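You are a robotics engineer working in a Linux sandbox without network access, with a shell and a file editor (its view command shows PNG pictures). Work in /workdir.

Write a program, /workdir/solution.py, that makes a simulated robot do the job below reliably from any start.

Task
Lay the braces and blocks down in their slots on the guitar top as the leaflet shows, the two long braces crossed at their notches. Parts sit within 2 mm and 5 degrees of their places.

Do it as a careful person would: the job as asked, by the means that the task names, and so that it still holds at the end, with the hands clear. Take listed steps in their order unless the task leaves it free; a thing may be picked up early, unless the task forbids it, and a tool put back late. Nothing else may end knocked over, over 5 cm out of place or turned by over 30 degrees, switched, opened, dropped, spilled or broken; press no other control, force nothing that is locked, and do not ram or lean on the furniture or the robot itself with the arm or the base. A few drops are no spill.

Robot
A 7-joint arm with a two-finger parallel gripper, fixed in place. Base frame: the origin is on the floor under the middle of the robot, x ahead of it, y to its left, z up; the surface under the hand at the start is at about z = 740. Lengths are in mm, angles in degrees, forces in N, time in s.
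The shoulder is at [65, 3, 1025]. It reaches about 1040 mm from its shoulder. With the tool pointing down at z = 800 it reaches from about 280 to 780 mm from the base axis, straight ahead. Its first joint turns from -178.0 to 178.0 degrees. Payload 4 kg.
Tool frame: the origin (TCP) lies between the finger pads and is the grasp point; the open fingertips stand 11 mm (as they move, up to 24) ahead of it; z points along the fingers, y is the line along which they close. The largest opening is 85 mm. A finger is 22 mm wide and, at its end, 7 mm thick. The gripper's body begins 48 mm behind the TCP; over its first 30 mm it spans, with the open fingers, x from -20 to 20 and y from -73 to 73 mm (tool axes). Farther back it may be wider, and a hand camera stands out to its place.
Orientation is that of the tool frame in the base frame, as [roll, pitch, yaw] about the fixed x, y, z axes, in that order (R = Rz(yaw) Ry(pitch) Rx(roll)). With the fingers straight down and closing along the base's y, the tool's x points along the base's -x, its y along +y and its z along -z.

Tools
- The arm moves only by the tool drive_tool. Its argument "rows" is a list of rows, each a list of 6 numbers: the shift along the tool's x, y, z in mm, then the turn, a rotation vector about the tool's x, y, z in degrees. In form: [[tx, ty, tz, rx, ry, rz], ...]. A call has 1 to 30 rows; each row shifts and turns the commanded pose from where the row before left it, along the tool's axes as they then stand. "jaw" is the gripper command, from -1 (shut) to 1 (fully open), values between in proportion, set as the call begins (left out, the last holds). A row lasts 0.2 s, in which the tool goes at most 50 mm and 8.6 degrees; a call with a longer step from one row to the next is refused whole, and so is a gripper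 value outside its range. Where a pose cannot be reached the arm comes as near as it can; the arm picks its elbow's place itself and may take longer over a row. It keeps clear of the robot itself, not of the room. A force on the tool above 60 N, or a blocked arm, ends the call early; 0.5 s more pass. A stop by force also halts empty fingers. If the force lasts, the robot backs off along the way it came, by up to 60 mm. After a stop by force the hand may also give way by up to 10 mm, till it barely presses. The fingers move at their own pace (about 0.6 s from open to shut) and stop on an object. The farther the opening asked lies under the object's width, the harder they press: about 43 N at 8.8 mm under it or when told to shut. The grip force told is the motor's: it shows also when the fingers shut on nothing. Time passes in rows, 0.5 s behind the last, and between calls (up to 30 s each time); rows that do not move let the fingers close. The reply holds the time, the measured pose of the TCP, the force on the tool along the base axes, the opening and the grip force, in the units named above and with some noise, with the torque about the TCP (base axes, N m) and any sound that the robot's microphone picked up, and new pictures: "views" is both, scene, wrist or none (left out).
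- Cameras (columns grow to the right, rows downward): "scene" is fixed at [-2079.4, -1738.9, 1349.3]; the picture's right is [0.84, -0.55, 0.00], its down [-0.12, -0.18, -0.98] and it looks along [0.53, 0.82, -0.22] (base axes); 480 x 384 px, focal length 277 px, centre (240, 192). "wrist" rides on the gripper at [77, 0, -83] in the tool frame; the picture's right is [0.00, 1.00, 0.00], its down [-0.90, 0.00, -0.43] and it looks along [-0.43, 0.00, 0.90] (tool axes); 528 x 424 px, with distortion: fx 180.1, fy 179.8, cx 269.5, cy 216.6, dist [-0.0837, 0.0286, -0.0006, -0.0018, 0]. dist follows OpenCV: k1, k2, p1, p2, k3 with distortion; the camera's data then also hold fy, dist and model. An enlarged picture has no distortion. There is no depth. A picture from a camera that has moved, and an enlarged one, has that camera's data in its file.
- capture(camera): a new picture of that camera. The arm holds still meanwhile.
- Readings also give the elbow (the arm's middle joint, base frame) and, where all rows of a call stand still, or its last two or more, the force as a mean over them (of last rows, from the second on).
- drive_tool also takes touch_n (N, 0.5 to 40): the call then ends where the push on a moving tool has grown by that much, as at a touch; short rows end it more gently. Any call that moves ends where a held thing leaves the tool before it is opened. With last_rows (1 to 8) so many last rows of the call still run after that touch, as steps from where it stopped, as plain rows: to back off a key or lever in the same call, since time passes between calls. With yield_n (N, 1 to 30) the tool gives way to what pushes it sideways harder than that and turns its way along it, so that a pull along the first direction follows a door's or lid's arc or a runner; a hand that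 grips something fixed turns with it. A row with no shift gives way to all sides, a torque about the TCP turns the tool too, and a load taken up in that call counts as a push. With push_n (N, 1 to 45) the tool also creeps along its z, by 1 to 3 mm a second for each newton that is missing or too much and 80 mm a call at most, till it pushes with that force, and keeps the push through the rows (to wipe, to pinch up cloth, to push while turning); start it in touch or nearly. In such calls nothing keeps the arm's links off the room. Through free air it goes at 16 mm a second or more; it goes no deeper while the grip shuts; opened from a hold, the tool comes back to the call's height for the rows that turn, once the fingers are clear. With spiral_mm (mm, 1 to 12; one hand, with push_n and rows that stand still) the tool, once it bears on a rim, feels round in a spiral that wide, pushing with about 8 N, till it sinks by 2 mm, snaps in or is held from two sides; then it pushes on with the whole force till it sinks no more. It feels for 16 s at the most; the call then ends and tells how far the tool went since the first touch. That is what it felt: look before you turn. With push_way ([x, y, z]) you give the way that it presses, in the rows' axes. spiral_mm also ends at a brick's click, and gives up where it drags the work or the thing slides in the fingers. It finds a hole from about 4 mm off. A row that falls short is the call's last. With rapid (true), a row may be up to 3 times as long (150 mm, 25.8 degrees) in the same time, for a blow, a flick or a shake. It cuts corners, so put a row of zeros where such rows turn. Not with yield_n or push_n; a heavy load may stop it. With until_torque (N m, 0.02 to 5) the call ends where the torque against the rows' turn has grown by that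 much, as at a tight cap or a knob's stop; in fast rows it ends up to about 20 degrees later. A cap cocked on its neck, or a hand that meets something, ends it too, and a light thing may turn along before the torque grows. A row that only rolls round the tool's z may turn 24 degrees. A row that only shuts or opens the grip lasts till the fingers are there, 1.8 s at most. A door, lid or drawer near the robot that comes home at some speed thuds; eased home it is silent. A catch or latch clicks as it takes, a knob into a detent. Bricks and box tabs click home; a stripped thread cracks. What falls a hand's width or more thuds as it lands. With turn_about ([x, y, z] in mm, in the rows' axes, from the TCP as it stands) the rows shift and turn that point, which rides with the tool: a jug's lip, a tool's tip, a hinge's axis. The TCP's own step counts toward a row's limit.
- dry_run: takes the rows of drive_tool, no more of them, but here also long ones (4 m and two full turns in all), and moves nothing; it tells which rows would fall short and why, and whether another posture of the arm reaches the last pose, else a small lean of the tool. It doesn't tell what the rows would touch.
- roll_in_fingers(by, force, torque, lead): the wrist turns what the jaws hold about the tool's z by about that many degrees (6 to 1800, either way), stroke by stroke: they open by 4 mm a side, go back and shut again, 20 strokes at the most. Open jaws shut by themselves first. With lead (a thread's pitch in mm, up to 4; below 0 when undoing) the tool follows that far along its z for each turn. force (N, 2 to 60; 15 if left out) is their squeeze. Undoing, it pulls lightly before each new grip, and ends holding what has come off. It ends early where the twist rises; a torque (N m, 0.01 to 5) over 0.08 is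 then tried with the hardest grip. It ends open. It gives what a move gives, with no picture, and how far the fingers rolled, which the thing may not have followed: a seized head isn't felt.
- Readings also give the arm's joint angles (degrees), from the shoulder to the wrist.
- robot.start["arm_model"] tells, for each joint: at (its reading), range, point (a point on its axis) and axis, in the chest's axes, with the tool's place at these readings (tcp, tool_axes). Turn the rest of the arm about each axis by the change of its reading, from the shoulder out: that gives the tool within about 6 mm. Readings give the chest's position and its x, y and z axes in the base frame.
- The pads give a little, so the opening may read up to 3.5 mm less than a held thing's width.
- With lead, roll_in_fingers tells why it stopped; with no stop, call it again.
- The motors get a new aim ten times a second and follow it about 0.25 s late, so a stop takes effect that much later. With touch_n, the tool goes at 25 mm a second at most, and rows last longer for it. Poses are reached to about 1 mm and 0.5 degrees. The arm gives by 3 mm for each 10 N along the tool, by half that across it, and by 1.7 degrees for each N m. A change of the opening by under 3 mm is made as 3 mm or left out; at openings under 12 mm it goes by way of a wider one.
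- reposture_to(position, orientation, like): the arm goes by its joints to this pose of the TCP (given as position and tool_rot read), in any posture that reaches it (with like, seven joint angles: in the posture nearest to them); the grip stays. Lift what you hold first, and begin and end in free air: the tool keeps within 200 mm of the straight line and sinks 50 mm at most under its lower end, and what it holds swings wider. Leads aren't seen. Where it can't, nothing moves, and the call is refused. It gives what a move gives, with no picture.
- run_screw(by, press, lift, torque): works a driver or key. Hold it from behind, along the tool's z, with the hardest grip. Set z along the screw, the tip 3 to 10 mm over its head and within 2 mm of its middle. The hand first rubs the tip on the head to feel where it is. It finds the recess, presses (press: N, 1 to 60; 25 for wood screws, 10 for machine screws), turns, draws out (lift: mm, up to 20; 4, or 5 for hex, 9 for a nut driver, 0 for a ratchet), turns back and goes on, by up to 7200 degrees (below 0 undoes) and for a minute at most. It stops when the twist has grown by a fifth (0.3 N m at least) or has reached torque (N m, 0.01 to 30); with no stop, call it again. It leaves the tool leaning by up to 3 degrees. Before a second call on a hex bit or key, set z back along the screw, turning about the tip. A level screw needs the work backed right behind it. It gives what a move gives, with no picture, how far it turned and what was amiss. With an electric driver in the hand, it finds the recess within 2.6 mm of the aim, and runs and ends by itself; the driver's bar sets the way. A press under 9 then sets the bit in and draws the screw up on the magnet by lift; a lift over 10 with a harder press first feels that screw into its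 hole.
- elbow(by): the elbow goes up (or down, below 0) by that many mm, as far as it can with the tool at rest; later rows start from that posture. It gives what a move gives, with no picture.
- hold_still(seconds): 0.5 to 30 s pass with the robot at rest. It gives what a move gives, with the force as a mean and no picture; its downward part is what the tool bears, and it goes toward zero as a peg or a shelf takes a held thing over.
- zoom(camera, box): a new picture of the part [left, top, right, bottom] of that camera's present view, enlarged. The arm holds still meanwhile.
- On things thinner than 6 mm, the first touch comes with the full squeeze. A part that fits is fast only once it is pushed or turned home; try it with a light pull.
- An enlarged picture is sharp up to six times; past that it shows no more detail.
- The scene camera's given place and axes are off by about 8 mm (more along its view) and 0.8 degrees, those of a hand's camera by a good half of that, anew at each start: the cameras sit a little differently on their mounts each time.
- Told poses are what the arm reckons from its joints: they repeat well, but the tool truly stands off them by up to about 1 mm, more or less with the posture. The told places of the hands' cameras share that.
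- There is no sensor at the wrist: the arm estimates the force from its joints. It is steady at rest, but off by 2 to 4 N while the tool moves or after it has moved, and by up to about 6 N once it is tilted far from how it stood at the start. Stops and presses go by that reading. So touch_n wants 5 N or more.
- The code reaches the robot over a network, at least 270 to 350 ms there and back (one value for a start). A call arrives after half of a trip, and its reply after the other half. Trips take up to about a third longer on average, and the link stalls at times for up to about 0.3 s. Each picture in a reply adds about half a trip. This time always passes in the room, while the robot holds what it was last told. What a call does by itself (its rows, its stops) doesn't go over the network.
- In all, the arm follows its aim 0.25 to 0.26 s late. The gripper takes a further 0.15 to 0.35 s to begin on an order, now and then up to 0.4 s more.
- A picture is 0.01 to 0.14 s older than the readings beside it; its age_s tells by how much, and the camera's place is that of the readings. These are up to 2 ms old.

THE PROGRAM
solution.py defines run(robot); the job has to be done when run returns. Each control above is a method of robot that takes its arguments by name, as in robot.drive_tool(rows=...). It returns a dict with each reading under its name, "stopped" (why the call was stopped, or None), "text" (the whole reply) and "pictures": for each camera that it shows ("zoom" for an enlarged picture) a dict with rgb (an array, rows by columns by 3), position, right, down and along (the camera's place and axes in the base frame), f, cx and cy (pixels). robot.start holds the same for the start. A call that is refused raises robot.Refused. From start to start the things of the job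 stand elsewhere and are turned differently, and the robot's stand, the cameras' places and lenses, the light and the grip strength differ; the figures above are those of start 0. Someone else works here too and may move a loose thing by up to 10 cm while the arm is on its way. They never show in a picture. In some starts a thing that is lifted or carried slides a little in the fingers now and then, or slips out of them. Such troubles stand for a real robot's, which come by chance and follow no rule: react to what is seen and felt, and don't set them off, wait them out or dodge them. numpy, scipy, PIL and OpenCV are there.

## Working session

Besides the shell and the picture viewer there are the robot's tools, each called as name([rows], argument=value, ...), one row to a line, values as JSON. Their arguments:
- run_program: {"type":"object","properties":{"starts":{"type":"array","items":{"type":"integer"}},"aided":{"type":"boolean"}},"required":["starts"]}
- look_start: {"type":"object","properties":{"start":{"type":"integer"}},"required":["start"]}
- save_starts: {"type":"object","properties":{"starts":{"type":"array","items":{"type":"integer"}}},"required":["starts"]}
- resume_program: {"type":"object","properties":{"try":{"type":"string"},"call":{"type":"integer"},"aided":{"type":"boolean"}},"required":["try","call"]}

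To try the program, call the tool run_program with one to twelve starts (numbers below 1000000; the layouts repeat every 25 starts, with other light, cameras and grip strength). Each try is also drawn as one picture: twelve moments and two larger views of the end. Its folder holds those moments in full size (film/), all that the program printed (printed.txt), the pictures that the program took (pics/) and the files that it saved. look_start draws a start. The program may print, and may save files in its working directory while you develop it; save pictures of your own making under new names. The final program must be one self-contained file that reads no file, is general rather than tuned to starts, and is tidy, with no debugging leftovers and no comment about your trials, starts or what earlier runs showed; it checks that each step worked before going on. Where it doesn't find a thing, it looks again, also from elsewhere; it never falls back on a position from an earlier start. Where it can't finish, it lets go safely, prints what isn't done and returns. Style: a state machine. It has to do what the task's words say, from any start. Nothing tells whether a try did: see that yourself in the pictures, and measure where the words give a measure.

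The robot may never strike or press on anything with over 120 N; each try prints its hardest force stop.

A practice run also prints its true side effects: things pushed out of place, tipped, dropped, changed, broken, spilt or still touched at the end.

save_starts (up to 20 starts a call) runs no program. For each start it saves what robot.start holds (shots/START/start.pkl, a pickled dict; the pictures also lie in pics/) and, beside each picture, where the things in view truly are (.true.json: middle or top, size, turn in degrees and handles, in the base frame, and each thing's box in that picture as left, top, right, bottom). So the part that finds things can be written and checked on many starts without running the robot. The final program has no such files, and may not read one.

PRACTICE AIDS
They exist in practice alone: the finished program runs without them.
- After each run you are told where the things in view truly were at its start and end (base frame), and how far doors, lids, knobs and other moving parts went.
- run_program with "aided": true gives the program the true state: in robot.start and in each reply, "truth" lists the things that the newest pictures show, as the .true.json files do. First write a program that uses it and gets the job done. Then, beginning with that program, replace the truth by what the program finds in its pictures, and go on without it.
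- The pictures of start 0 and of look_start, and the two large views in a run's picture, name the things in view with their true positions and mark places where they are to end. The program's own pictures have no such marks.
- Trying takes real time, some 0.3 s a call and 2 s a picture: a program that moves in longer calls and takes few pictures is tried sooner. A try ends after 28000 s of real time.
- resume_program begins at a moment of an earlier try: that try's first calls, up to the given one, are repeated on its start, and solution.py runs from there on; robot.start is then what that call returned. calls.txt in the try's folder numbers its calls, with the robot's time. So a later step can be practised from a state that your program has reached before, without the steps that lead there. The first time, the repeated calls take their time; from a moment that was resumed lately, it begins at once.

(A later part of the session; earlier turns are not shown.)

```bash
cd /workdir; cat dev/p1_geo.py dev/p2_vis.py
```

```text
"""Lay the braces and blocks into the template on the guitar top, in the leaflet's order.

The hand camera is calibrated on the template.  Each part is then found on the bench, gripped,
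measured in the fingers, lined up over its slot, felt home, let go and looked at again.
Lengths are in mm, angles in degrees, poses are 4 x 4 matrices in the base frame.
"""
import collections
import contextlib
import functools
import itertools

import cv2
import numpy as np
from scipy.ndimage import gaussian_filter1d, map_coordinates
from scipy.spatial import ConvexHull
from scipy.spatial.transform import Rotation

# ------------------------------------------------------------------ the kit
# Board frame: origin on the bench under the mat's middle, x away from the robot, y to the neck.
BENCH_Z = 740.0
BOARD_HALF, BOARD_SHIFT, BOARD_TOP = (160.0, 223.0), 2.5, 12.0
MAT_TOP, SLOT_DEPTH, SLOT_PLAY = 18.7, 3.7, 0.8
SLOT_FLOOR = MAT_TOP - SLOT_DEPTH
MAT_OUTLINE = [(-202.5, 0), (-200, 36), (-190, 75), (-170, 107), (-150, 123), (-120, 136),
               (-90, 140), (-60, 138), (-30, 130), (0, 117), (30, 104), (55, 100), (80, 102),
               (110, 106), (135, 108), (160, 102), (180, 87), (195, 66), (203, 42), (206, 0)]
SOUND_HOLE = (0.0, 82.0, 41.0)
NOTCH_AT, NOTCH_WIDTH = 15.0, 10.8
REST_HEIGHT = 10.0
LEAFLET_HALF, LEAFLET_RIDGE, LEAFLET_HEIGHT = (96.5, 210.0), 48.0, 265.0

# kind: length, width, height, length and end height of the scallops, colour
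KINDS = {
    "flat strip": (130, 16, 8, 0, 0, "light"),
    "square cleat": (17, 17, 7, 0, 0, "dark"),
    "bridge plate": (74, 22, 4, 0, 0, "dark"),
    "short brace": (46, 7, 11, 13.8, 4.7, "light"),
    "thick brace": (190, 12, 17, 45, 4.7, "light"),
    "tone bar": (125, 8, 13, 37.5, 4.7, "light"),
    "long lower brace": (290, 9, 16, 45, 4.7, "light"),
    "long upper brace": (290, 9, 16, 45, 4.7, "light"),
    "tail block": (62, 15, 40, 0, 0, "dark"),
    "neck block": (55, 28, 40, 0, 0, "dark"),
}
LOWER, UPPER, PLATE = "long lower brace", "long upper brace", "bridge plate"

# The slots in the leaflet's order: kind, x, y, heading (for a long brace, towards its notch).
SLOTS = [
    ("flat strip", 0.0, 162.0, 0), ("square cleat", -62.1, -162.8, 45), (PLATE, 0.0, -61.6, 0),
    ("short brace", -52.0, 103.3, 90), ("short brace", 52.0, 103.3, 90),
    ("short brace", -71.0, -20.6, -42), ("short brace", 71.0, -20.6, 42),
    ("short brace", -103.1, -58.6, -42), ("short brace", 103.1, -58.6, 42),
    ("thick brace", 0.0, 138.1, 0), ("tone bar", 18.0, -108.7, -24), ("tone bar", -4.0, -142.7, -24),
    (LOWER, 10.1, -7.9, 132), (UPPER, -10.1, -7.9, 48),
    ("tail block", 0.0, -188.7, 0), ("neck block", 0.0, 189.7, 0),
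]

# ------------------------------------------------------------------ the robot
UPPER_ARM, FOREARM, HAND_LENGTH = 421.0, 314.4, 309.5
CAMERA_PLACE, CAMERA_TILT = (76.7, 0.0, -83.5), 25.5
FINGER_HALF, FINGER_THICK = 11.0, 7.5
PICTURE_SIZE = (528, 424)
RELEASE = 6.0


# ------------------------------------------------------------------ poses
def pose(place=(0, 0, 0), yaw=0.0, pitch=0.0, roll=0.0):
    angles = np.radians([yaw, pitch, roll])
    (cy, cp, cr), (sy, sp, sr) = np.cos(angles), np.sin(angles)
    return np.array([[cy * cp, cy * sp * sr - sy * cr, cy * sp * cr + sy * sr, place[0]],
                     [sy * cp, sy * sp * sr + cy * cr, sy * sp * cr - cy * sr, place[1]],
                     [-sp, cp * sr, cp * cr, place[2]], [0, 0, 0, 1]])


def twist(six):
    """The pose for a shift and a rotation vector."""
    out = np.eye(4)
    out[:3, :3] = cv2.Rodrigues(np.radians(np.asarray(six[3:6], float)))[0]
    out[:3, 3] = six[:3]
    return out


def untwist(T):
    return np.r_[T[:3, 3], Rotation.from_matrix(T[:3, :3]).as_rotvec(degrees=True)]


def inv(T):
    return np.linalg.inv(T)


def apply(T, points):
    return np.asarray(points, float) @ T[:3, :3].T + T[:3, 3]


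def heading(T):
    return float(np.degrees(np.arctan2(T[1, 0], T[0, 0])))


def wrap(angle, period=360.0):
    return (angle + period / 2) % period - period / 2


def shifted(T, by):
    out = T.copy()
    out[:3, 3] += by
    return out


def raised(T, by):
    return shifted(T, (0, 0, by))


def moved(T, six):
    """T shifted along, and turned about its own origin in, the base axes."""
    out = shifted(T, six[:3])
    out[:3, :3] = twist(six)[:3, :3] @ T[:3, :3]
    return out


FLIP = np.diag([1.0, -1.0, -1.0, 1.0])
MOUNT = pose(CAMERA_PLACE, pitch=-CAMERA_TILT) @ pose(yaw=90)


def hand(place, yaw, lean=0.0, roll=0.0):
    """Fingers down, the camera on the side `yaw`; they lean towards that side by `lean`."""
    return pose(place, yaw, -lean, roll) @ FLIP


def hand_angles(T):
    yaw, pitch, roll = Rotation.from_matrix((T @ FLIP)[:3, :3]).as_euler("ZYX", degrees=True)
    return yaw, -pitch, roll


def aimed(target, yaw, lean, distance):
    """The hand's pose that has `target` on the camera's axis at that distance."""
    T = hand((0, 0, 0), yaw, lean)
    return shifted(T, np.asarray(target, float) - apply(T @ MOUNT, (0, 0, distance)))


def tip_length(opening):
    return float(np.interp(opening, [0, 13, 26, 43, 65, 85], [24.3, 24.4, 24.0, 22.3, 18.1, 11.2]))


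def solve(residuals, x0, sigma, prior=None, scale=1.0, rounds=4):
    """Robust Gauss-Newton; x is drawn towards `prior` with the spreads `sigma`."""
    x, sigma = np.array(x0, float), np.asarray(sigma, float)
    prior = np.zeros_like(x) if prior is None else prior
    for _ in range(rounds):
        r = residuals(x)
        J = np.stack([(residuals(x + d) - r) / 0.01 for d in 0.01 * np.eye(len(x))], 1)
        w = 1 / (1 + (r / scale) ** 2) / scale ** 2
        x -= np.linalg.solve(J.T @ (J * w[:, None]) + np.diag(sigma ** -2.0),
                             J.T @ (w * r) + (x - prior) / sigma ** 2)
    return x


# ------------------------------------------------------------------ solids
def corners(low, high):
    return np.array(list(itertools.product(*zip(low, high))), float)


class Shape:
    """A profile in x and z, drawn out along y.  The origin is the middle of its foot."""

    def __init__(self, kind):
        self.length, self.width, self.height, scallop, end, colour = KINDS[kind]
        self.dark, self.scalloped = colour == "dark", scallop > 0
        half, top = self.length / 2, self.height
        rise = [(half - scallop * t, end + (top - end) * t ** 1.5) for t in np.linspace(0, 1, 5)]
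        rise = rise if scallop else [(half, top)]
        left, right = NOTCH_AT - NOTCH_WIDTH / 2, NOTCH_AT + NOTCH_WIDTH / 2
        under = [(left, 0), (left, top / 2), (right, top / 2), (right, 0)] if kind == UPPER else []
        over = [(right, top), (right, top / 2), (left, top / 2), (left, top)] if kind == LOWER else []
        self.profile = np.array([(-half, 0)] + under + [(half, 0)] + rise + over
                                + [(-x, z) for x, z in rise[::-1]], float)
        self.rise = np.array(rise[::-1]).T
        self.size = np.array([self.length, self.width, self.height], float)
        self.corners = corners((-half, -self.width / 2, 0), (half, self.width / 2, top))
        sides = [np.insert(self.profile, 1, s * self.width / 2, axis=1) for s in (-1, 1)]
        count = len(self.profile)
        self.faces = sides + [np.array([sides[0][i - 1], sides[0][i], sides[1][i], sides[1][i - 1]])
                              for i in range(count)]
        self.vertices = np.vstack(sides)
        self._sample_edges(sides)

    def top(self, x):
        return float(np.interp(abs(x), *self.rise))

    def _sample_edges(self, sides):
        """Points on the convex edges, each with its direction and its two faces' normals."""
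        steps = np.roll(sides[0], -1, 0) - sides[0]
        normals = np.cross((0, -1, 0), steps) * -1
        normals /= np.linalg.norm(normals, axis=1)[:, None]
        edges = []
        for i, normal in enumerate(normals):
            for side, sign in zip(sides, (-1, 1)):
                edges.append((side[i], side[i] + steps[i], normal, (0, sign, 0)))
            if normals[i - 1] @ steps[i] < -0.2 * np.linalg.norm(steps[i]):
                edges.append((sides[0][i], sides[1][i], normals[i - 1], normal))
        rows = []
        for a, b, first, second in edges:
            length = np.linalg.norm(b - a)
            count = int(np.ceil(length / (1.0 if length < 30 else 2.5)))
            rows += [np.r_[a + (b - a) * t / length, (b - a) / length, first, second]
                     for t in (np.arange(count) + 0.5) * length / count if 0.7 < t < length - 0.7]
        self.points, self.tangents, self.first, self.second = np.split(np.array(rows), 4, axis=1)


SHAPES = {kind: Shape(kind) for kind in KINDS}
REST_BARS = [corners((x - 5, -17, 0), (x + 5, 17, REST_HEIGHT)) for x in (-22.5, 22.5)]
REST_BARS.append(corners((-22, -10, 0), (22, 10, 4)))
LEAFLET = np.vstack([corners((-LEAFLET_HALF[0], -LEAFLET_HALF[1], 0), (*LEAFLET_HALF, 4)),
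                     corners((LEAFLET_RIDGE, -LEAFLET_HALF[1], 0), (LEAFLET_RIDGE + 10, LEAFLET_HALF[1], LEAFLET_HEIGHT))])


def finger_solids(opening, margin=0.0):
    """The gripper as convex point sets in the tool frame."""
    tip, gap, m = tip_length(opening), opening / 2, margin
    solids = [corners((-20 - m, -45 - m, -85), (20 + m, 45 + m, -48 + m))]
    for s in (-1, 1):
        solids.append(corners((-FINGER_HALF - m, s * (gap - m), tip - 40),
                              (FINGER_HALF + m, s * (gap + FINGER_THICK + m), tip + m)))
        solids.append(np.vstack([
            corners((-14 - m, s * (gap + 3 - m), tip - 24), (14 + m, s * (gap + 12 + m), tip - 16 + m)),
            corners((-20 - m, s * (gap + 1 - m), tip - 50), (20 + m, s * (gap + 30 + m), tip - 38)),
            corners((-20 - m, s * 5, -85), (20 + m, s * (max(gap + 32, 58) + m), -70))]))
    return solids


# ------------------------------------------------------------------ pictures
class View:
    """A picture of the hand camera, with the camera's pose corrected by `mount_error`."""

    def __init__(self, picture, opening, mount_error):
        self.rgb = np.asarray(picture["rgb"], np.float32)
        self.focal = np.array([picture["f"], picture.get("fy", picture["f"])], float)
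        self.centre = np.array([picture["cx"], picture["cy"]], float) - 0.5
        self.dist = np.asarray(picture.get("dist", np.zeros(5)), float)
        u, _, vt = np.linalg.svd(np.array([picture[k] for k in ("right", "down", "along")], float).T)
        told = np.eye(4)
        told[:3, :3], told[:3, 3] = u @ vt, picture["position"]
        self.tool, self.opening = told @ inv(MOUNT), opening
        self.correct(mount_error)
        red, green, blue = np.moveaxis(cv2.GaussianBlur(self.rgb, (0, 0), 0.8), 2, 0)
        self.warm, self.yellow = red - green, red - blue
        self.woodiness = self.warm / (red + green + 10)
        self.blueness = (blue - np.maximum(red, green)) / (blue + green + 10)
        self.brightness, self.dark = green, 2 * self.warm > self.yellow

    def correct(self, mount_error):
        self.camera = self.tool @ MOUNT @ twist(mount_error)
        self.eye = self.camera[:3, 3]

    def displace(self, by):
        self.tool, self.camera = by @ self.tool, by @ self.camera
        self.eye = self.camera[:3, 3]

    def project(self, points, camera=None):
        camera = self.camera if camera is None else camera
        local = (np.asarray(points, float) - camera[:3, 3]) @ camera[:3, :3]
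        flat = local[..., :2] / np.maximum(local[..., 2:], 2.0)
        if self.dist.any():
            k1, k2, p1, p2 = self.dist[:4]
            x, y = flat[..., 0], flat[..., 1]
            r = np.minimum(x * x + y * y, 5.0)
            gain = 1 + k1 * r + k2 * r * r
            flat = np.stack([x * gain + 2 * p1 * x * y + p2 * (r + 2 * x * x),
                             y * gain + 2 * p2 * x * y + p1 * (r + 2 * y * y)], -1)
        return np.clip(flat * self.focal + self.centre, -2e4, 2e4)

    def onto_level(self, pixels, z):
        """Where the rays of these pixels meet the height z."""
        flat = (np.asarray(pixels, float).reshape(-1, 2) - self.centre) / self.focal
        if self.dist.any():
            flat = cv2.undistortPoints(flat[:, None], np.eye(3), self.dist)[:, 0]
        rays = np.c_[flat, np.ones(len(flat))] @ self.camera[:3, :3].T
        return self.eye + rays * ((z - self.eye[2]) / np.minimum(rays[:, 2:], -0.05))

    def on_level(self, z):
        rows, cols = self.warm.shape
        return self.onto_level(np.stack(np.meshgrid(np.arange(cols), np.arange(rows)), -1), z)

    def inside(self, pixels, margin=0.0):
        rows, cols = self.warm.shape
        return ((pixels >= margin) & (pixels <= np.array([cols, rows]) - 1 - margin)).all(-1)

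    def faces(self, points):
        """Whether a solid lies ahead of the camera."""
        return ((points - self.eye) @ self.camera[:3, 2]).mean() > 10

    def sample(self, image, pixels):
        return map_coordinates(image, [pixels[..., 1], pixels[..., 0]], order=1, mode="nearest")

    def lookup(self, mask, pixels):
        rows, cols = mask.shape
        at = np.clip(np.rint(pixels), 0, (cols - 1, rows - 1)).astype(int)
        return mask[at[..., 1], at[..., 0]]

    def paint(self, solids=(), faces=(), grow=0):
        """The mask of convex point sets and of flat polygons, given in the base frame."""
        mask = np.zeros(self.warm.shape, np.uint8)
        for points in solids:
            if self.dist.any():
                points = (points[:, None] + (points[None] - points[:, None])
                          * np.array([0, 0.25, 0.5])[:, None, None, None]).reshape(-1, 3)
            hull = cv2.convexHull(np.rint(self.project(points) * 16).astype(np.int32))
            cv2.fillConvexPoly(mask, hull, 1, cv2.LINE_8, 4)
        for points in faces:
            cv2.fillPoly(mask, [np.rint(self.project(points) * 16).astype(np.int32)], 1, cv2.LINE_8, 4)
        if grow:
            mask = cv2.dilate(mask, np.ones((2 * grow + 1,) * 2, np.uint8))
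        return mask > 0

    def paint_part(self, kind, T, grow=0):
        return self.paint(faces=[apply(T, face) for face in SHAPES[kind].faces], grow=grow)

    def fingers(self, margin=2.0):
        return self.paint([apply(self.tool, s) for s in finger_solids(self.opening, margin)])

    def edge_frames(self, points, tangents, outwards):
        """Pixels of edge points, their outward normals and the pixels per mm across the edge."""
        pixels = self.project(points)
        along = self.project(points + 0.1 * tangents) - pixels
        normals = along[:, ::-1] * (1, -1) / (np.linalg.norm(along, axis=1)[:, None] + 1e-9)
        side = ((self.project(points + 0.1 * outwards) - pixels) * normals).sum(1)
        zoom = self.focal[0] / np.maximum((points - self.eye) @ self.camera[:3, 2], 2.0)
        return pixels, normals * np.where(side < 0, -1, 1)[:, None], zoom

    def find_edges(self, image, pixels, normals, reach):
        """The steepest fall of `image` along each normal: how far off it is, and how steep."""
        span = float(np.max(reach)) + 3
        steps = np.arange(-span, span + 0.25, 0.5)
        line = pixels[:, None] + normals[:, None] * steps[:, None]
        aside = normals[:, None, ::-1] * (1.5, -1.5)
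        profile = sum(self.sample(image, line + k * aside) for k in (-1, 0, 1)) / 3
        fall = -2 * gaussian_filter1d(profile, 1.6, order=1, axis=1, mode="nearest")
        peak = (fall >= np.roll(fall, 1, 1)) & (fall > np.roll(fall, -1, 1))
        nearness = 1 - 0.5 * (steps / reach[:, None]) ** 2
        rated = np.where(peak & (nearness >= 0.5), fall * nearness, 0)
        best, rows = np.clip(rated.argmax(1), 1, len(steps) - 2), np.arange(len(pixels))
        a, b, c = fall[rows, best - 1], fall[rows, best], fall[rows, best + 1]
        offset = steps[best] + 0.5 * np.clip(0.5 * (a - c) / np.minimum(a - 2 * b + c, -1e-6), -1, 1)
        return offset, np.where(rated[rows, best] > 0, b, 0)


# ------------------------------------------------------------------ the template in a picture
def slot_pose(board, slot):
    _, x, y, angle = SLOTS[slot]
    return board @ pose((x, y, SLOT_FLOOR), angle)


def slot_outline(slot):
    return apply(slot_pose(np.eye(4), slot), SHAPES[SLOTS[slot][0]].corners[[0, 2, 6, 4]])


def slot_rims():
    """Points on the slots' rims in the board frame, with direction, outward normal and slot."""
    rows = []
    for slot, (kind, *_) in enumerate(SLOTS):
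        T, half = slot_pose(np.eye(4), slot), SHAPES[kind].size[:2] / 2 + SLOT_PLAY
        for axis, sign in itertools.product((0, 1), (-1, 1)):
            out, along, span = sign * np.eye(3)[axis], np.eye(3)[1 - axis], half[1 - axis] - 2
            for t in np.linspace(-span, span, max(4, int(span * 0.7))):
                if kind not in (LOWER, UPPER) or axis == 0 or abs(t - NOTCH_AT) > 9:
                    point = apply(T, out * half[axis] + along * t + (0, 0, SLOT_DEPTH))
                    rows.append(np.r_[point, T[:3, :3] @ along, T[:3, :3] @ out, slot])
    rows = np.array(rows)
    return rows[:, :3], rows[:, 3:6], rows[:, 6:9], rows[:, 9].astype(int)


RIM, RIM_ALONG, RIM_OUT, RIM_SLOT = slot_rims()
MAT_POLYGON = np.array([(x, y, MAT_TOP) for y, x in MAT_OUTLINE]
                       + [(-x, y, MAT_TOP) for y, x in MAT_OUTLINE[-2:0:-1]])
MAT_BOUTS = [MAT_POLYGON[MAT_POLYGON[:, 1] <= 55], MAT_POLYGON[MAT_POLYGON[:, 1] >= 55]]
BOARD_BOX = corners((-BOARD_HALF[0], BOARD_SHIFT - BOARD_HALF[1], 0),
                    (BOARD_HALF[0], BOARD_SHIFT + BOARD_HALF[1], BOARD_TOP))


def rim_marks(view, board, hidden, reach):
    """The floors' borders that the view shows: board points, found pixels, normals, share found."""
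    far_wall = ((apply(inv(board), view.eye) - RIM) * RIM_OUT).sum(1) < 0
    points = RIM - np.outer(far_wall, (0, 0, SLOT_DEPTH))
    turn = board[:3, :3].T
    pixels, normals, zoom = view.edge_frames(apply(board, points), RIM_ALONG @ turn, RIM_OUT @ turn)
    seen = view.inside(pixels, 6) & ~view.lookup(hidden, pixels)
    seen &= (view.eye[2] - board[2, 3]) > 0.45 * np.linalg.norm(apply(board, points) - view.eye, axis=1)
    points, pixels, normals, zoom = points[seen], pixels[seen], normals[seen], zoom[seen]
    if len(points) < 10:
        return points[:0], pixels[:0], normals[:0], 0.0
    offset, steep = view.find_edges(view.yellow, pixels, normals, np.maximum(reach * zoom, 1.5))
    pixels = pixels + normals * offset[:, None]
    beyond = pixels + normals * np.maximum(2.5, 1.2 * zoom)[:, None]
    good = (steep > max(3.0, 0.3 * np.median(steep))) & (view.sample(view.yellow, beyond) < 0)
    return points[good], pixels[good], normals[good], float(good.mean())


def blue_patch(view):
    """The points of the largest blue patch at the mat's height, and whether it is seen whole."""
    fingers = view.fingers(4)
    blue = (view.blueness > 0.05) & (view.brightness > 35) & ~fingers
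    blue = cv2.morphologyEx(blue.astype(np.uint8), cv2.MORPH_OPEN, np.ones((3, 3), np.uint8))
    blue = cv2.morphologyEx(blue, cv2.MORPH_CLOSE, np.ones((15, 15), np.uint8))
    best = None
    for outline in cv2.findContours(blue, cv2.RETR_EXTERNAL, cv2.CHAIN_APPROX_NONE)[0]:
        points = view.onto_level(outline[:, 0], BENCH_Z + MAT_TOP)[:, :2].astype(np.float32)
        area = cv2.contourArea(points)
        if 15e3 < area < 140e3 and np.hypot(*points.mean(0)) < 950 and (best is None or area > best[0]):
            best = area, points
    return None if best is None else best[1]


def place_template(view, guess, shift, turn):
    """The board's pose near `guess` at which the mat and its slots match the view best."""
    grid = np.stack(np.meshgrid(np.arange(-280, 281, 2.0), np.arange(-280, 281, 2.0), indexing="ij"), -1)
    pixels = view.project(apply(guess, np.dstack([grid, np.full(grid.shape[:2], MAT_TOP)])))
    known = view.inside(pixels) & ~view.lookup(view.fingers(4), pixels)
    seen = np.where(known, np.clip(view.sample(view.blueness, pixels) / 0.08, -1, 1), 0).astype(np.float32)
    edge, best = int(shift / 2), (-np.inf, None)
    for angle in turn:
        T, model = pose(yaw=angle), np.zeros(seen.shape, np.float32)
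        polygons = [(MAT_POLYGON * (1.15, 1.1, 1), -1.0), (MAT_POLYGON, 0.5)]
        polygons += [(slot_outline(slot), -2.0) for slot in range(len(SLOTS))]
        for points, value in polygons:
            cv2.fillPoly(model, [np.rint((apply(T, points)[:, 1::-1] + 280) * 8).astype(np.int32)],
                         value, cv2.LINE_8, 4)
        match = cv2.matchTemplate(cv2.copyMakeBorder(seen, *[edge] * 4, cv2.BORDER_CONSTANT), model, cv2.TM_CCORR)
        _, score, _, (col, row) = cv2.minMaxLoc(match)
        if score > best[0]:
            best = score, guess @ pose((2.0 * (row - edge), 2.0 * (col - edge), 0), angle)
    return best[1]


def calibrate(views, boards, level):
    """The board's pose at this level and the camera's mount error, from rough board poses."""
    marks = []
    for view, board in zip(views, boards):
        view.correct(np.zeros(6))
        marks.append(register(view, board, view.fingers(6), (8, 8, 10, 1, 1, 2), (4, 3, 2, 1))[1])
    x = np.zeros(9 + 3 * len(views))

    def board_of(x):
        return boards[0] @ pose((x[6], x[7], level - boards[0][2, 3]), x[8])

    def residuals(x):
        out = []
        for i, (view, (points, pixels, normals, _)) in enumerate(zip(views, marks)):
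            camera = shifted(view.tool @ MOUNT @ twist(x[:6]), x[9 + 3 * i:12 + 3 * i])
            out.append(((view.project(apply(board_of(x), points), camera) - pixels) * normals).sum(1))
        return np.concatenate(out)

    sigma = [10] * 3 + [1] * 3 + [30, 30, 5] + [0.08] * 3 * len(views)
    for scale in (10.0, 2.0, 0.6):
        x = solve(residuals, x, sigma, scale=scale, rounds=3)
    for view in views:
        view.correct(x[:6])
    good = min(m[3] for m in marks) > 0.6 and np.median(np.abs(residuals(x))) < 0.6
    return (board_of(x), x[:6]) if good else None


def register(view, board, hidden, sigma, reaches):
    """Where the board lies as this view sees it, with the marks that tell so."""
    x, marks = np.zeros(6), None
    pivot = pose(view.onto_level(view.centre, board[2, 3] + MAT_TOP)[0])
    local = inv(pivot) @ board
    for reach in reaches:
        marks = points, pixels, normals, _ = rim_marks(view, moved(pivot, x) @ local, hidden, reach)
        if len(points) >= 10:
            x = solve(lambda y: ((view.project(apply(moved(pivot, y) @ local, points)) - pixels)
                                 * normals).sum(1), x, sigma, scale=0.6 * reach, rounds=3)
    return moved(pivot, x) @ local, marks
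```

```bash
cd /workdir; cat dev/p2b_fit.py dev/p3_arm.py dev/p4_scene.py
```

```text
# ------------------------------------------------------------------ a part in a picture
FIXED = 1e-3


def outline(view, kind, T, hidden, above=-1.0):
    """The part's silhouette, where the view shows it: part points, pixels, normals, scale."""
    shape = SHAPES[kind]
    sight = apply(inv(T), view.eye) - shape.points
    rim = ((sight * shape.first).sum(1) > 0) != ((sight * shape.second).sum(1) > 0)
    rim &= shape.points[:, 2] > above
    points, turn = shape.points[rim], T[:3, :3].T
    pixels, normals, zoom = view.edge_frames(apply(T, points), shape.tangents[rim] @ turn,
                                             (shape.first + shape.second)[rim] @ turn)
    keep = view.inside(pixels, 5) & ~view.lookup(view.paint_part(kind, T), pixels + 3 * normals)
    keep &= ~view.lookup(hidden, pixels + 2 * normals) & ~view.lookup(hidden, pixels - normals)
    return points[keep], pixels[keep], normals[keep], zoom[keep]


def fit_part(sights, kind, T, sigma, reaches, above=-1.0):
    """Pull the part's silhouette onto the edges of wood.  `sights` holds (view, hidden) pairs.

    Gives the pose, and the share of the silhouette that has an edge on it."""
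    x, share = np.zeros(6), 0.0
    for reach in reaches:
        marks, total = [], 0
        for view, hidden in sights:
            points, pixels, normals, zoom = outline(view, kind, T @ twist(x), hidden, above)
            total += len(points)
            if len(points):
                offset, steep = view.find_edges(view.warm, pixels, normals, np.maximum(reach * zoom, 2.0))
                pixels = pixels + normals * offset[:, None]
                good = (steep > max(1.5, 0.2 * np.median(steep))) & ~view.lookup(hidden, pixels + 2 * normals)
                marks.append((view, points[good], pixels[good], normals[good], zoom[good]))

        def residuals(y):
            at = T @ twist(y)
            return np.concatenate([((view.project(apply(at, points)) - pixels) * normals).sum(1)
                                   / np.maximum(1.0, 0.25 * zoom) for view, points, pixels, normals, zoom in marks])

        if sum(len(m[1]) for m in marks) < 8:
            return T, 0.0
        x = solve(residuals, x, sigma, scale=0.7 * reach, rounds=3)
        share = float((np.abs(residuals(x)) < 1.6).sum() / total)
    return T @ twist(x), share


# ------------------------------------------------------------------ the arm
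class Blocked(Exception):
    """A move that cannot be made, or that was stopped on its way."""


class Arm:
    """Moves the tool to poses, and keeps track of the pose that is commanded."""

    def __init__(self, robot):
        self.robot = robot
        self.shoulder = np.array(robot.start["chest position"], float)
        self.shoulder[:2] += robot.start["arm_model"]["point"][0][:2]
        self.mount_error = np.zeros(6)
        self.biases = []
        self.note(robot.start)
        self.command = self.tool

    def note(self, reply):
        self.reply, self.opening = reply, float(reply["opening"])
        roll, pitch, yaw = reply["tool_rot"]
        bias = np.mean(self.biases[-12:], 0) if self.biases else 0.0
        self.tool = pose(np.array(reply["position"], float) + bias, yaw, pitch, roll)
        return reply

    # -------------------------------------------------------------- reach
    def bearing(self, T):
        wrist = apply(T, (0, 0, -HAND_LENGTH)) - self.shoulder
        return float(np.degrees(np.arctan2(wrist[1], wrist[0])))

    def joints(self, T):
        """Stretch from shoulder to wrist, and the last two joints, with the elbow up."""
        wrist = T[:3, 3] - HAND_LENGTH * T[:3, 2] - self.shoulder
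        stretch, out = np.linalg.norm(wrist), np.hypot(wrist[0], wrist[1])
        dip = np.arccos(np.clip((stretch ** 2 + FOREARM ** 2 - UPPER_ARM ** 2) / (2 * stretch * FOREARM), -1, 1))
        slope = np.arctan2(wrist[2], out) - dip
        forearm = np.r_[wrist[:2] / out * np.cos(slope), np.sin(slope)] @ T[:3, :3]
        return stretch, np.degrees(np.arccos(forearm[2])), np.degrees(np.arctan2(forearm[1], forearm[0]))

    def reaches(self, T, slack=0.0):
        stretch, bend, spin = self.joints(T)
        return 255 + slack < stretch < 729 - slack and 8 < bend < 114 - slack / 3 and abs(spin) < 166 - slack

    # -------------------------------------------------------------- moves
    def path(self, goals, speed=45.0, start=None, turn=8.0):
        """Poses one row apart through the goals, never turning the wrist through its stop."""
        def numbers(T):
            yaw, lean, roll = hand_angles(T)
            return np.r_[T[:3, 3], self.bearing(T) + wrap(yaw - self.bearing(T)), lean, roll]

        poses, here = [], numbers(self.command if start is None else start)
        for goal in goals:
            change = numbers(goal) - here
            if np.abs(change).max() < 0.2 and goal is not goals[-1]:
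                continue
            need = max(np.linalg.norm(change[:3]) / speed, np.abs(change[3:]).sum() / turn, 1e-6)
            ramp = np.arange(1, int(np.ceil(need)) + (3 if need > 1 else 1))
            steps = np.minimum(np.minimum(ramp, ramp[::-1]), 2.0)
            for part in np.cumsum(steps) / steps.sum():
                at = here + change * part
                poses.append(hand(at[:3], *at[3:]))
            here = here + change
        return poses

    def rows(self, poses):
        chain = [self.command] + list(poses)
        return [untwist(inv(a) @ b).round(4).tolist() for a, b in zip(chain, chain[1:])]

    def drive(self, poses, **options):
        """Run the poses as rows.  Tells whether the robot ended the call early."""
        for first in range(0, len(poses), 30):
            chunk = poses[first:first + 30]
            reply = self.note(self.robot.drive_tool(rows=self.rows(chunk), **options))
            self.command = self.tool if reply["stopped"] else chunk[-1]
            if reply["stopped"]:
                return True
        return False

    def move(self, *goals, speed=45.0, **options):
        """Go through free air.  Raises Blocked where the arm does not get there."""
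        poses = self.path(goals, speed)
        for first in range(0, len(poses), 30):
            chunk = poses[first:first + 30]
            stopped = self.drive(chunk, **options)
            miss = untwist(inv(chunk[-1]) @ self.tool)
            self.command = self.tool
            if stopped or np.linalg.norm(miss[:3]) > 15 or np.linalg.norm(miss[3:]) > 3:
                raise Blocked(self.reply["stopped"] or "the arm fell short of a pose")

    def trust(self, share):
        """Take that share of the difference between command and reading for a lasting one."""
        self.command = self.command @ twist(share * untwist(inv(self.command) @ self.tool))

    def descend(self, goal, heights):
        """Come down on the goal by stages, averaging out the arm's errors.  Tells of a touch."""
        for stage, height in enumerate(heights):
            if self.feel(raised(goal, height), 7, 5):
                return True
            self.trust(1 / (stage + 1))
        return False

    def set_jaws(self, opening, rows=2):
        self.drive([self.command] * rows, jaw=jaw_for(opening))

    def feel(self, goal, force=6.0, step=2.0):
        """Creep to the goal, and tell whether a touch ended that."""
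        return self.drive(self.path([goal], step), touch_n=force)

    def unwind(self, T):
        """Go by the joints to T, into the posture with the elbow up and the wrist mid-range."""
        roll, pitch, yaw = Rotation.from_matrix(T[:3, :3]).as_euler("xyz", degrees=True)
        like = [self.bearing(T), 15, 0, 85, 0, 75, float(self.joints(T)[2])]
        self.note(self.robot.reposture_to(position=T[:3, 3].tolist(), orientation=[roll, pitch, yaw], like=like))
        self.command = self.tool

    # -------------------------------------------------------------- pictures
    def look(self, points=None, box=None):
        """An enlarged picture that takes in these points, or this box of the camera's view."""
        if points is not None:
            pixels = View(dict(self.robot.start["pictures"]["wrist"], rgb=np.zeros((2, 2, 3))), 0, np.zeros(6)
                          ).project(points, self.tool @ MOUNT @ twist(self.mount_error))
            box = np.r_[pixels.min(0), pixels.max(0)]
        size = np.array(PICTURE_SIZE, float)
        low, high = np.clip(box[:2], 0, size), np.clip(box[2:], 0, size)
        half = size * np.clip(((high - low) / size).max(), 1 / 6, 1) / 2
        middle = np.clip((low + high) / 2, half, size - half)
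        reply = self.robot.zoom(camera="wrist", box=[int(round(v)) for v in np.r_[middle - half, middle + half]])
        view = View(reply["pictures"]["zoom"], self.opening, self.mount_error)
        self.biases.append(view.tool[:3, 3] - np.array(self.reply["position"], float))
        self.tool = view.tool
        return view


def jaw_for(opening):
    return float(np.clip(opening / 42.5 - 1, -1, 1))




# ------------------------------------------------------------------ what lies on the bench
CELL = 1.5
GRID = np.stack(np.meshgrid(np.arange(-330, 620, CELL), np.arange(-760, 760, CELL), indexing="ij"), -1)


class Part:
    """A brace or block.  `doubt` names what is still to be looked at: its stance or its notch."""

    def __init__(self, kind, T, doubt=None):
        self.kind, self.pose, self.doubt = kind, T, doubt

    @property
    def shape(self):
        return SHAPES[self.kind]

    @property
    def middle(self):
        return apply(self.pose, (0, 0, self.shape.height / 2))

    def solid(self):
        return apply(self.pose, self.shape.vertices)


def bare_bench(view):
    """The pixels that show the green bench."""
    green = (view.woodiness < -0.06) & (view.blueness < -0.02) & (view.brightness > 20)
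    level = np.median(view.woodiness[green]) if green.mean() > 0.02 else -0.16
    return (view.woodiness < 0.25 * level + 0.01) & (view.woodiness < -0.02) & (view.blueness < 0)


@functools.lru_cache(maxsize=None)
def plain_map(own_slot):
    """The distance from the board's wood on a grid of millimetres round the board's middle."""
    plain = np.ones((600, 600), np.uint8)
    around = np.radians(np.arange(0, 360, 10))
    hole = SOUND_HOLE[:2] + SOUND_HOLE[2] * np.c_[np.cos(around), np.sin(around)]
    polygons = [(BOARD_BOX[[0, 2, 6, 4]] * 1.02, 0), (MAT_POLYGON * 0.985, 1), (hole, 0)]
    polygons += [(slot_outline(slot), 0) for slot in range(len(SLOTS)) if slot != own_slot]
    for points, value in polygons:
        cv2.fillPoly(plain, [np.rint((points[:, 1::-1] + 300) * 16).astype(np.int32)], value, cv2.LINE_8, 4)
    return cv2.distanceTransform(plain, cv2.DIST_L2, 3)


def match_footprint(worth, size):
    """The best place for a rectangle on a map of worths: score, cell, angle and the cells under it."""
    rows, cols = worth.shape
    spread, best = int(np.hypot(*size) / 2) + 1, (-np.inf, (0, 0), 0.0)
    if size[0] > 1.3 * np.hypot(rows, cols):
        return (*best, np.zeros(worth.shape, bool))

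    def footprint(along_rows, along_cols, angle):
        offsets = np.stack(np.meshgrid(along_rows, along_cols, indexing="ij"), -1)
        return (np.abs(offsets @ pose(yaw=angle)[:2, :2]) <= size / 2).all(-1)

    steps = np.arange(-spread, spread + 1)
    for angle in np.arange(0, 180, min(10.0, 200 / size[0])):
        model = footprint(steps, steps, angle).astype(np.float32)
        match = cv2.filter2D(worth, -1, model * size.prod() / model.sum(), borderType=cv2.BORDER_CONSTANT)
        _, score, _, (col, row) = cv2.minMaxLoc(cv2.blur(match, (3, 3)))
        best = max(best, (score, (row, col), angle))
    score, (row, col), angle = best
    return (*best, footprint(np.arange(rows) - row, np.arange(cols) - col, angle))


class Scene:
    """The board, the bench's bounds in the board frame, the leaflet and the parts."""

    def __init__(self, board):
        self.board, self.level = board, board[2, 3]
        self.bounds = self.leaflet = self.rest = None
        self.loose, self.laid = [], {}

    def parts(self, *without):
        return [p for p in self.loose + list(self.laid.values()) if p not in without]

    def fixtures(self):
        solids = [apply(self.board, BOARD_BOX)]
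        solids += [apply(self.board, np.vstack([bout, bout * (1, 1, 0)])) for bout in MAT_BOUTS]
        solids += [] if self.leaflet is None else [apply(self.leaflet, LEAFLET)]
        return solids

    def rest_bars(self):
        return [] if self.rest is None else [apply(self.rest, bar) for bar in REST_BARS]

    def covered(self, view, *without, margin=2.0):
        """The pixels that the fingers, the plate's rest or known parts take up."""
        mask = view.fingers(margin) | view.paint(self.rest_bars()[:2], grow=1)
        for part in self.parts(*without):
            if view.faces(part.solid()):
                mask |= view.paint_part(part.kind, part.pose, grow=2)
        return mask

    def off_bench(self, view):
        """The pixels in which the bench cannot show."""
        mask = view.paint([s for s in self.fixtures() if view.faces(s)], grow=2)
        at = apply(inv(self.board), view.on_level(self.level))[:, :2]
        return mask | ~((at > self.bounds[0] + 3) & (at < self.bounds[1] - 3)).all(1).reshape(mask.shape)

    def plain(self, points, own_slot=None):
        """How far points at the mat's height keep off any wood of the board, in mm."""
        cells = np.rint(apply(inv(self.board), points)[:, :2] + 300).astype(int).clip(0, 599)
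        return plain_map(own_slot)[cells[:, 0], cells[:, 1]]

    def wooden(self, view, own_slot=None):
        """The pixels in which wood of the board may show, against which a part does not stand out."""
        return (self.plain(view.on_level(self.level + MAT_TOP), own_slot) < 1.5).reshape(view.warm.shape)

    # -------------------------------------------------------------- the fixed things
    def votes(self, views, masks, height, cells=GRID):
        """For each cell of the grid at this height, how many views have it in their masks."""
        points = apply(self.board, np.dstack([cells, np.full(cells.shape[:2], height)]))
        counts = np.zeros((len(masks[0]),) + cells.shape[:2], np.uint8)
        for view, own in zip(views, masks):
            pixels = view.project(points).astype(np.float32)
            for count, mask in zip(counts, own):
                count += cv2.remap(mask.astype(np.uint8), pixels, None, cv2.INTER_NEAREST)
        return counts

    def map_bench(self, views):
        """Find the bench's edges and the leaflet."""
        masks = [(bare_bench(view) & ~view.fingers(), ~view.fingers()) for view in views]
        green, seen = self.votes(views, masks, 0.0)
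        bare = cv2.morphologyEx((green > 0).astype(np.uint8), cv2.MORPH_OPEN, np.ones((7, 7), np.uint8)) > 0
        spans = [np.flatnonzero(bare.sum(1 - axis) > 60)[[0, -1]] for axis in (0, 1)]
        self.bounds = np.array([GRID[i, j] for i, j in zip(*spans)])
        within = ((GRID > self.bounds[0]) & (GRID < self.bounds[1])).all(-1) & (GRID[..., 0] > BOARD_HALF[0] + 5)
        taken = np.where(within & (seen > 0), np.where(bare, -1.0, 1.0), 0.0).astype(np.float32)
        size, best = int(560 / CELL), (0.0, None)
        local = (np.stack(np.meshgrid(*[np.arange(size)] * 2, indexing="ij"), -1) - size // 2) * CELL
        for angle in np.arange(-30, 30.1, 1.0):
            x, y = np.moveaxis(local @ pose(yaw=angle)[:2, :2], -1, 0)
            depth = np.minimum(x + LEAFLET_HALF[0], LEAFLET_HALF[1] - np.abs(y))
            model = (np.sign(depth) * (np.abs(depth) < 20) * (x < 40)).astype(np.float32)
            match = cv2.filter2D(taken, -1, model, borderType=cv2.BORDER_CONSTANT) / np.abs(model).sum()
            _, score, _, (col, row) = cv2.minMaxLoc(match)
            if score > max(best[0], 0.5):
                best = score, self.board @ pose((*GRID[row, col], 0), angle)
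        self.leaflet = best[1]

    # -------------------------------------------------------------- the parts
    def evidence(self, view, *without):
        """The view, where it can tell nothing, where it shows wood and where the bare bench."""
        unknown = self.covered(view, *without) | self.off_bench(view)
        bare = bare_bench(view)
        return view, unknown, ~unknown & ~bare & (view.warm > 0), ~unknown & bare

    def judge(self, evidence, kind, T, reaches=(5, 3, 1.5), askew=False):
        """Fit a loose part: its pose, the area of wood that it explains, and its truth (0 to 1)."""
        shape = SHAPES[kind]
        evidence = [e for e in evidence if e[0].inside(e[0].project(apply(T, shape.points[::9]))).any()]
        on_rest = kind == PLATE and self.rest is None and T[2, 3] > self.level + 5

        def bars(view, T):
            return view.paint([apply(raised(T, -REST_HEIGHT), bar) for bar in REST_BARS[:2]] if on_rest else [])

        up = np.abs(T[2, :3]) > 0.8
        sights = [(view, unknown | bars(view, T)) for view, unknown, _, _ in evidence]
        T, share = fit_part(sights, kind, T, np.where(np.r_[~up, up] | askew, 8, FIXED), reaches)
        right = wrong = 0.0
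        for view, _, wood, bare in evidence:
            mask = view.paint_part(kind, T) | bars(view, T)
            area = (np.linalg.norm(T[:3, 3] - view.eye) / view.focal[0]) ** 2
            right, wrong = right + area * (mask & wood).sum(), wrong + area * (mask & bare).sum()
        return T, (right - wrong) * (0.5 + share), min(share + 0.3, 1.0) * right / (right + wrong + 1e-6)

    def restings(self, fallen):
        """The ways in which the parts still wanted may rest: kind, pose over the bench, size."""
        wanted = {kind for slot, (kind, *_) in enumerate(SLOTS) if slot not in self.laid}
        for kind in sorted(wanted - {UPPER} | {LOWER} if UPPER in wanted else wanted):
            shape, turns = SHAPES[kind], [np.eye(4)]
            if fallen:
                turns += [pose(roll=roll) for roll in ((90, -90, 180) if shape.scalloped else (90,))]
                turns += [pose(pitch=90)] if "block" in kind else []
            for turn in turns:
                low, high = np.sort(apply(turn, shape.corners[[0, -1]]), 0)
                yield kind, shifted(turn, -np.r_[(low + high)[:2] / 2, low[2]]), high - low
            if kind == PLATE:
                yield kind, pose((0, 0, REST_HEIGHT)), shape.size + (0, 0, REST_HEIGHT)

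    def guesses(self, views, masks, window, patch, fallen):
        """The parts and poses whose footprints fit into a patch of the grid, the fullest first."""
        cells, found = GRID[window], []
        wood, bare, dark = self.votes(views, masks, 3.0, cells)
        for kind, resting, size in self.restings(fallen):
            clear = bare + (0 if SHAPES[kind].scalloped else self.votes(views, masks, size[2] - 2, cells)[1])
            worth = np.where(clear > 0, -1.0, 1.0 * patch).astype(np.float32)
            score, cell, angle, under = match_footprint(worth, size[:2] / CELL)
            if score > 0.35 * size[:2].prod() / CELL ** 2 and (dark[under].sum() > 0.4 * wood[under].sum()) == SHAPES[kind].dark:
                found.append((score, kind, self.board @ pose((*cells[cell], 0), angle) @ resting))
        found.sort(key=lambda guess: -guess[0])
        return [(kind, T) for score, kind, T in found if score > 0.3 * found[0][0]]

    def drop_moved(self, views):
        """Forget the loose parts that these views do not show in their places."""
        known, self.loose = self.loose, []
        evidence = [self.evidence(view) for view in views]
        for part in known:
            T, _, truth = self.judge(evidence, part.kind, part.pose, reaches=(2, 1.5))
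            if truth > 0.8 and np.linalg.norm(T[:3, 3] - part.pose[:3, 3]) < 3:
                self.loose.append(part)

    def find_parts(self, views, fallen, close=False):
        """Add the parts that explain the wood in these views.  They may have `fallen` over."""
        for _ in range(3):
            before, evidence = len(self.loose), [self.evidence(view) for view in views]
            masks = [(wood, cv2.erode(bare.astype(np.uint8), np.ones((2, 2), np.uint8)), wood & view.dark)
                     for view, _, wood, bare in evidence]
            wood, bare, _ = self.votes(views, masks, 3.0)
            _, labels, stats, _ = cv2.connectedComponentsWithStats(((wood > 0) & (bare == 0)).astype(np.uint8))
            for label in np.flatnonzero(stats[1:, 4] * CELL ** 2 > 80) + 1:
                left, top, width, height = stats[label, :4]
                window = np.s_[max(top - 8, 0):top + height + 8, max(left - 8, 0):left + width + 8]
                found = self.best_fit(evidence, self.guesses(views, masks, window, labels[window] == label, fallen), fallen)
                if found is not None:
                    self.add(*found, "stance" if fallen and not close else None)
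            if len(self.loose) == before:
                break

    def best_fit(self, evidence, guesses, fallen):
        """The kind and pose that explain most; a fallen part may lean on something."""
        fits = sorted(((kind, *self.judge(evidence, kind, T)) for kind, T in guesses), key=lambda fit: -fit[2])
        if fallen and fits and fits[0][3] < 0.95:
            for kind, T, _, _ in fits[:3]:
                T, area, truth = self.judge(evidence, kind, T, (6, 4, 3, 1.5), askew=True)
                if -2 < apply(T, SHAPES[kind].vertices)[:, 2].min() - self.level < 20:
                    fits.append((kind, T, area / 1.15, truth))
        fits = [fit for fit in fits if fit[3] > 0.7]
        return max(fits, key=lambda fit: fit[2])[:2] if fits else None

    def add(self, kind, T, doubt):
        self.loose.append(Part(kind, T, doubt or ("notch" if kind == LOWER and T[2, 2] > 0.995 else None)))
        if kind == PLATE and T[2, 3] > self.level + 5:
            if self.rest is None or np.linalg.norm(self.rest[:2, 3] - T[:2, 3]) > 25:
                self.rest = pose((*T[:2, 3], self.level), heading(T))
```

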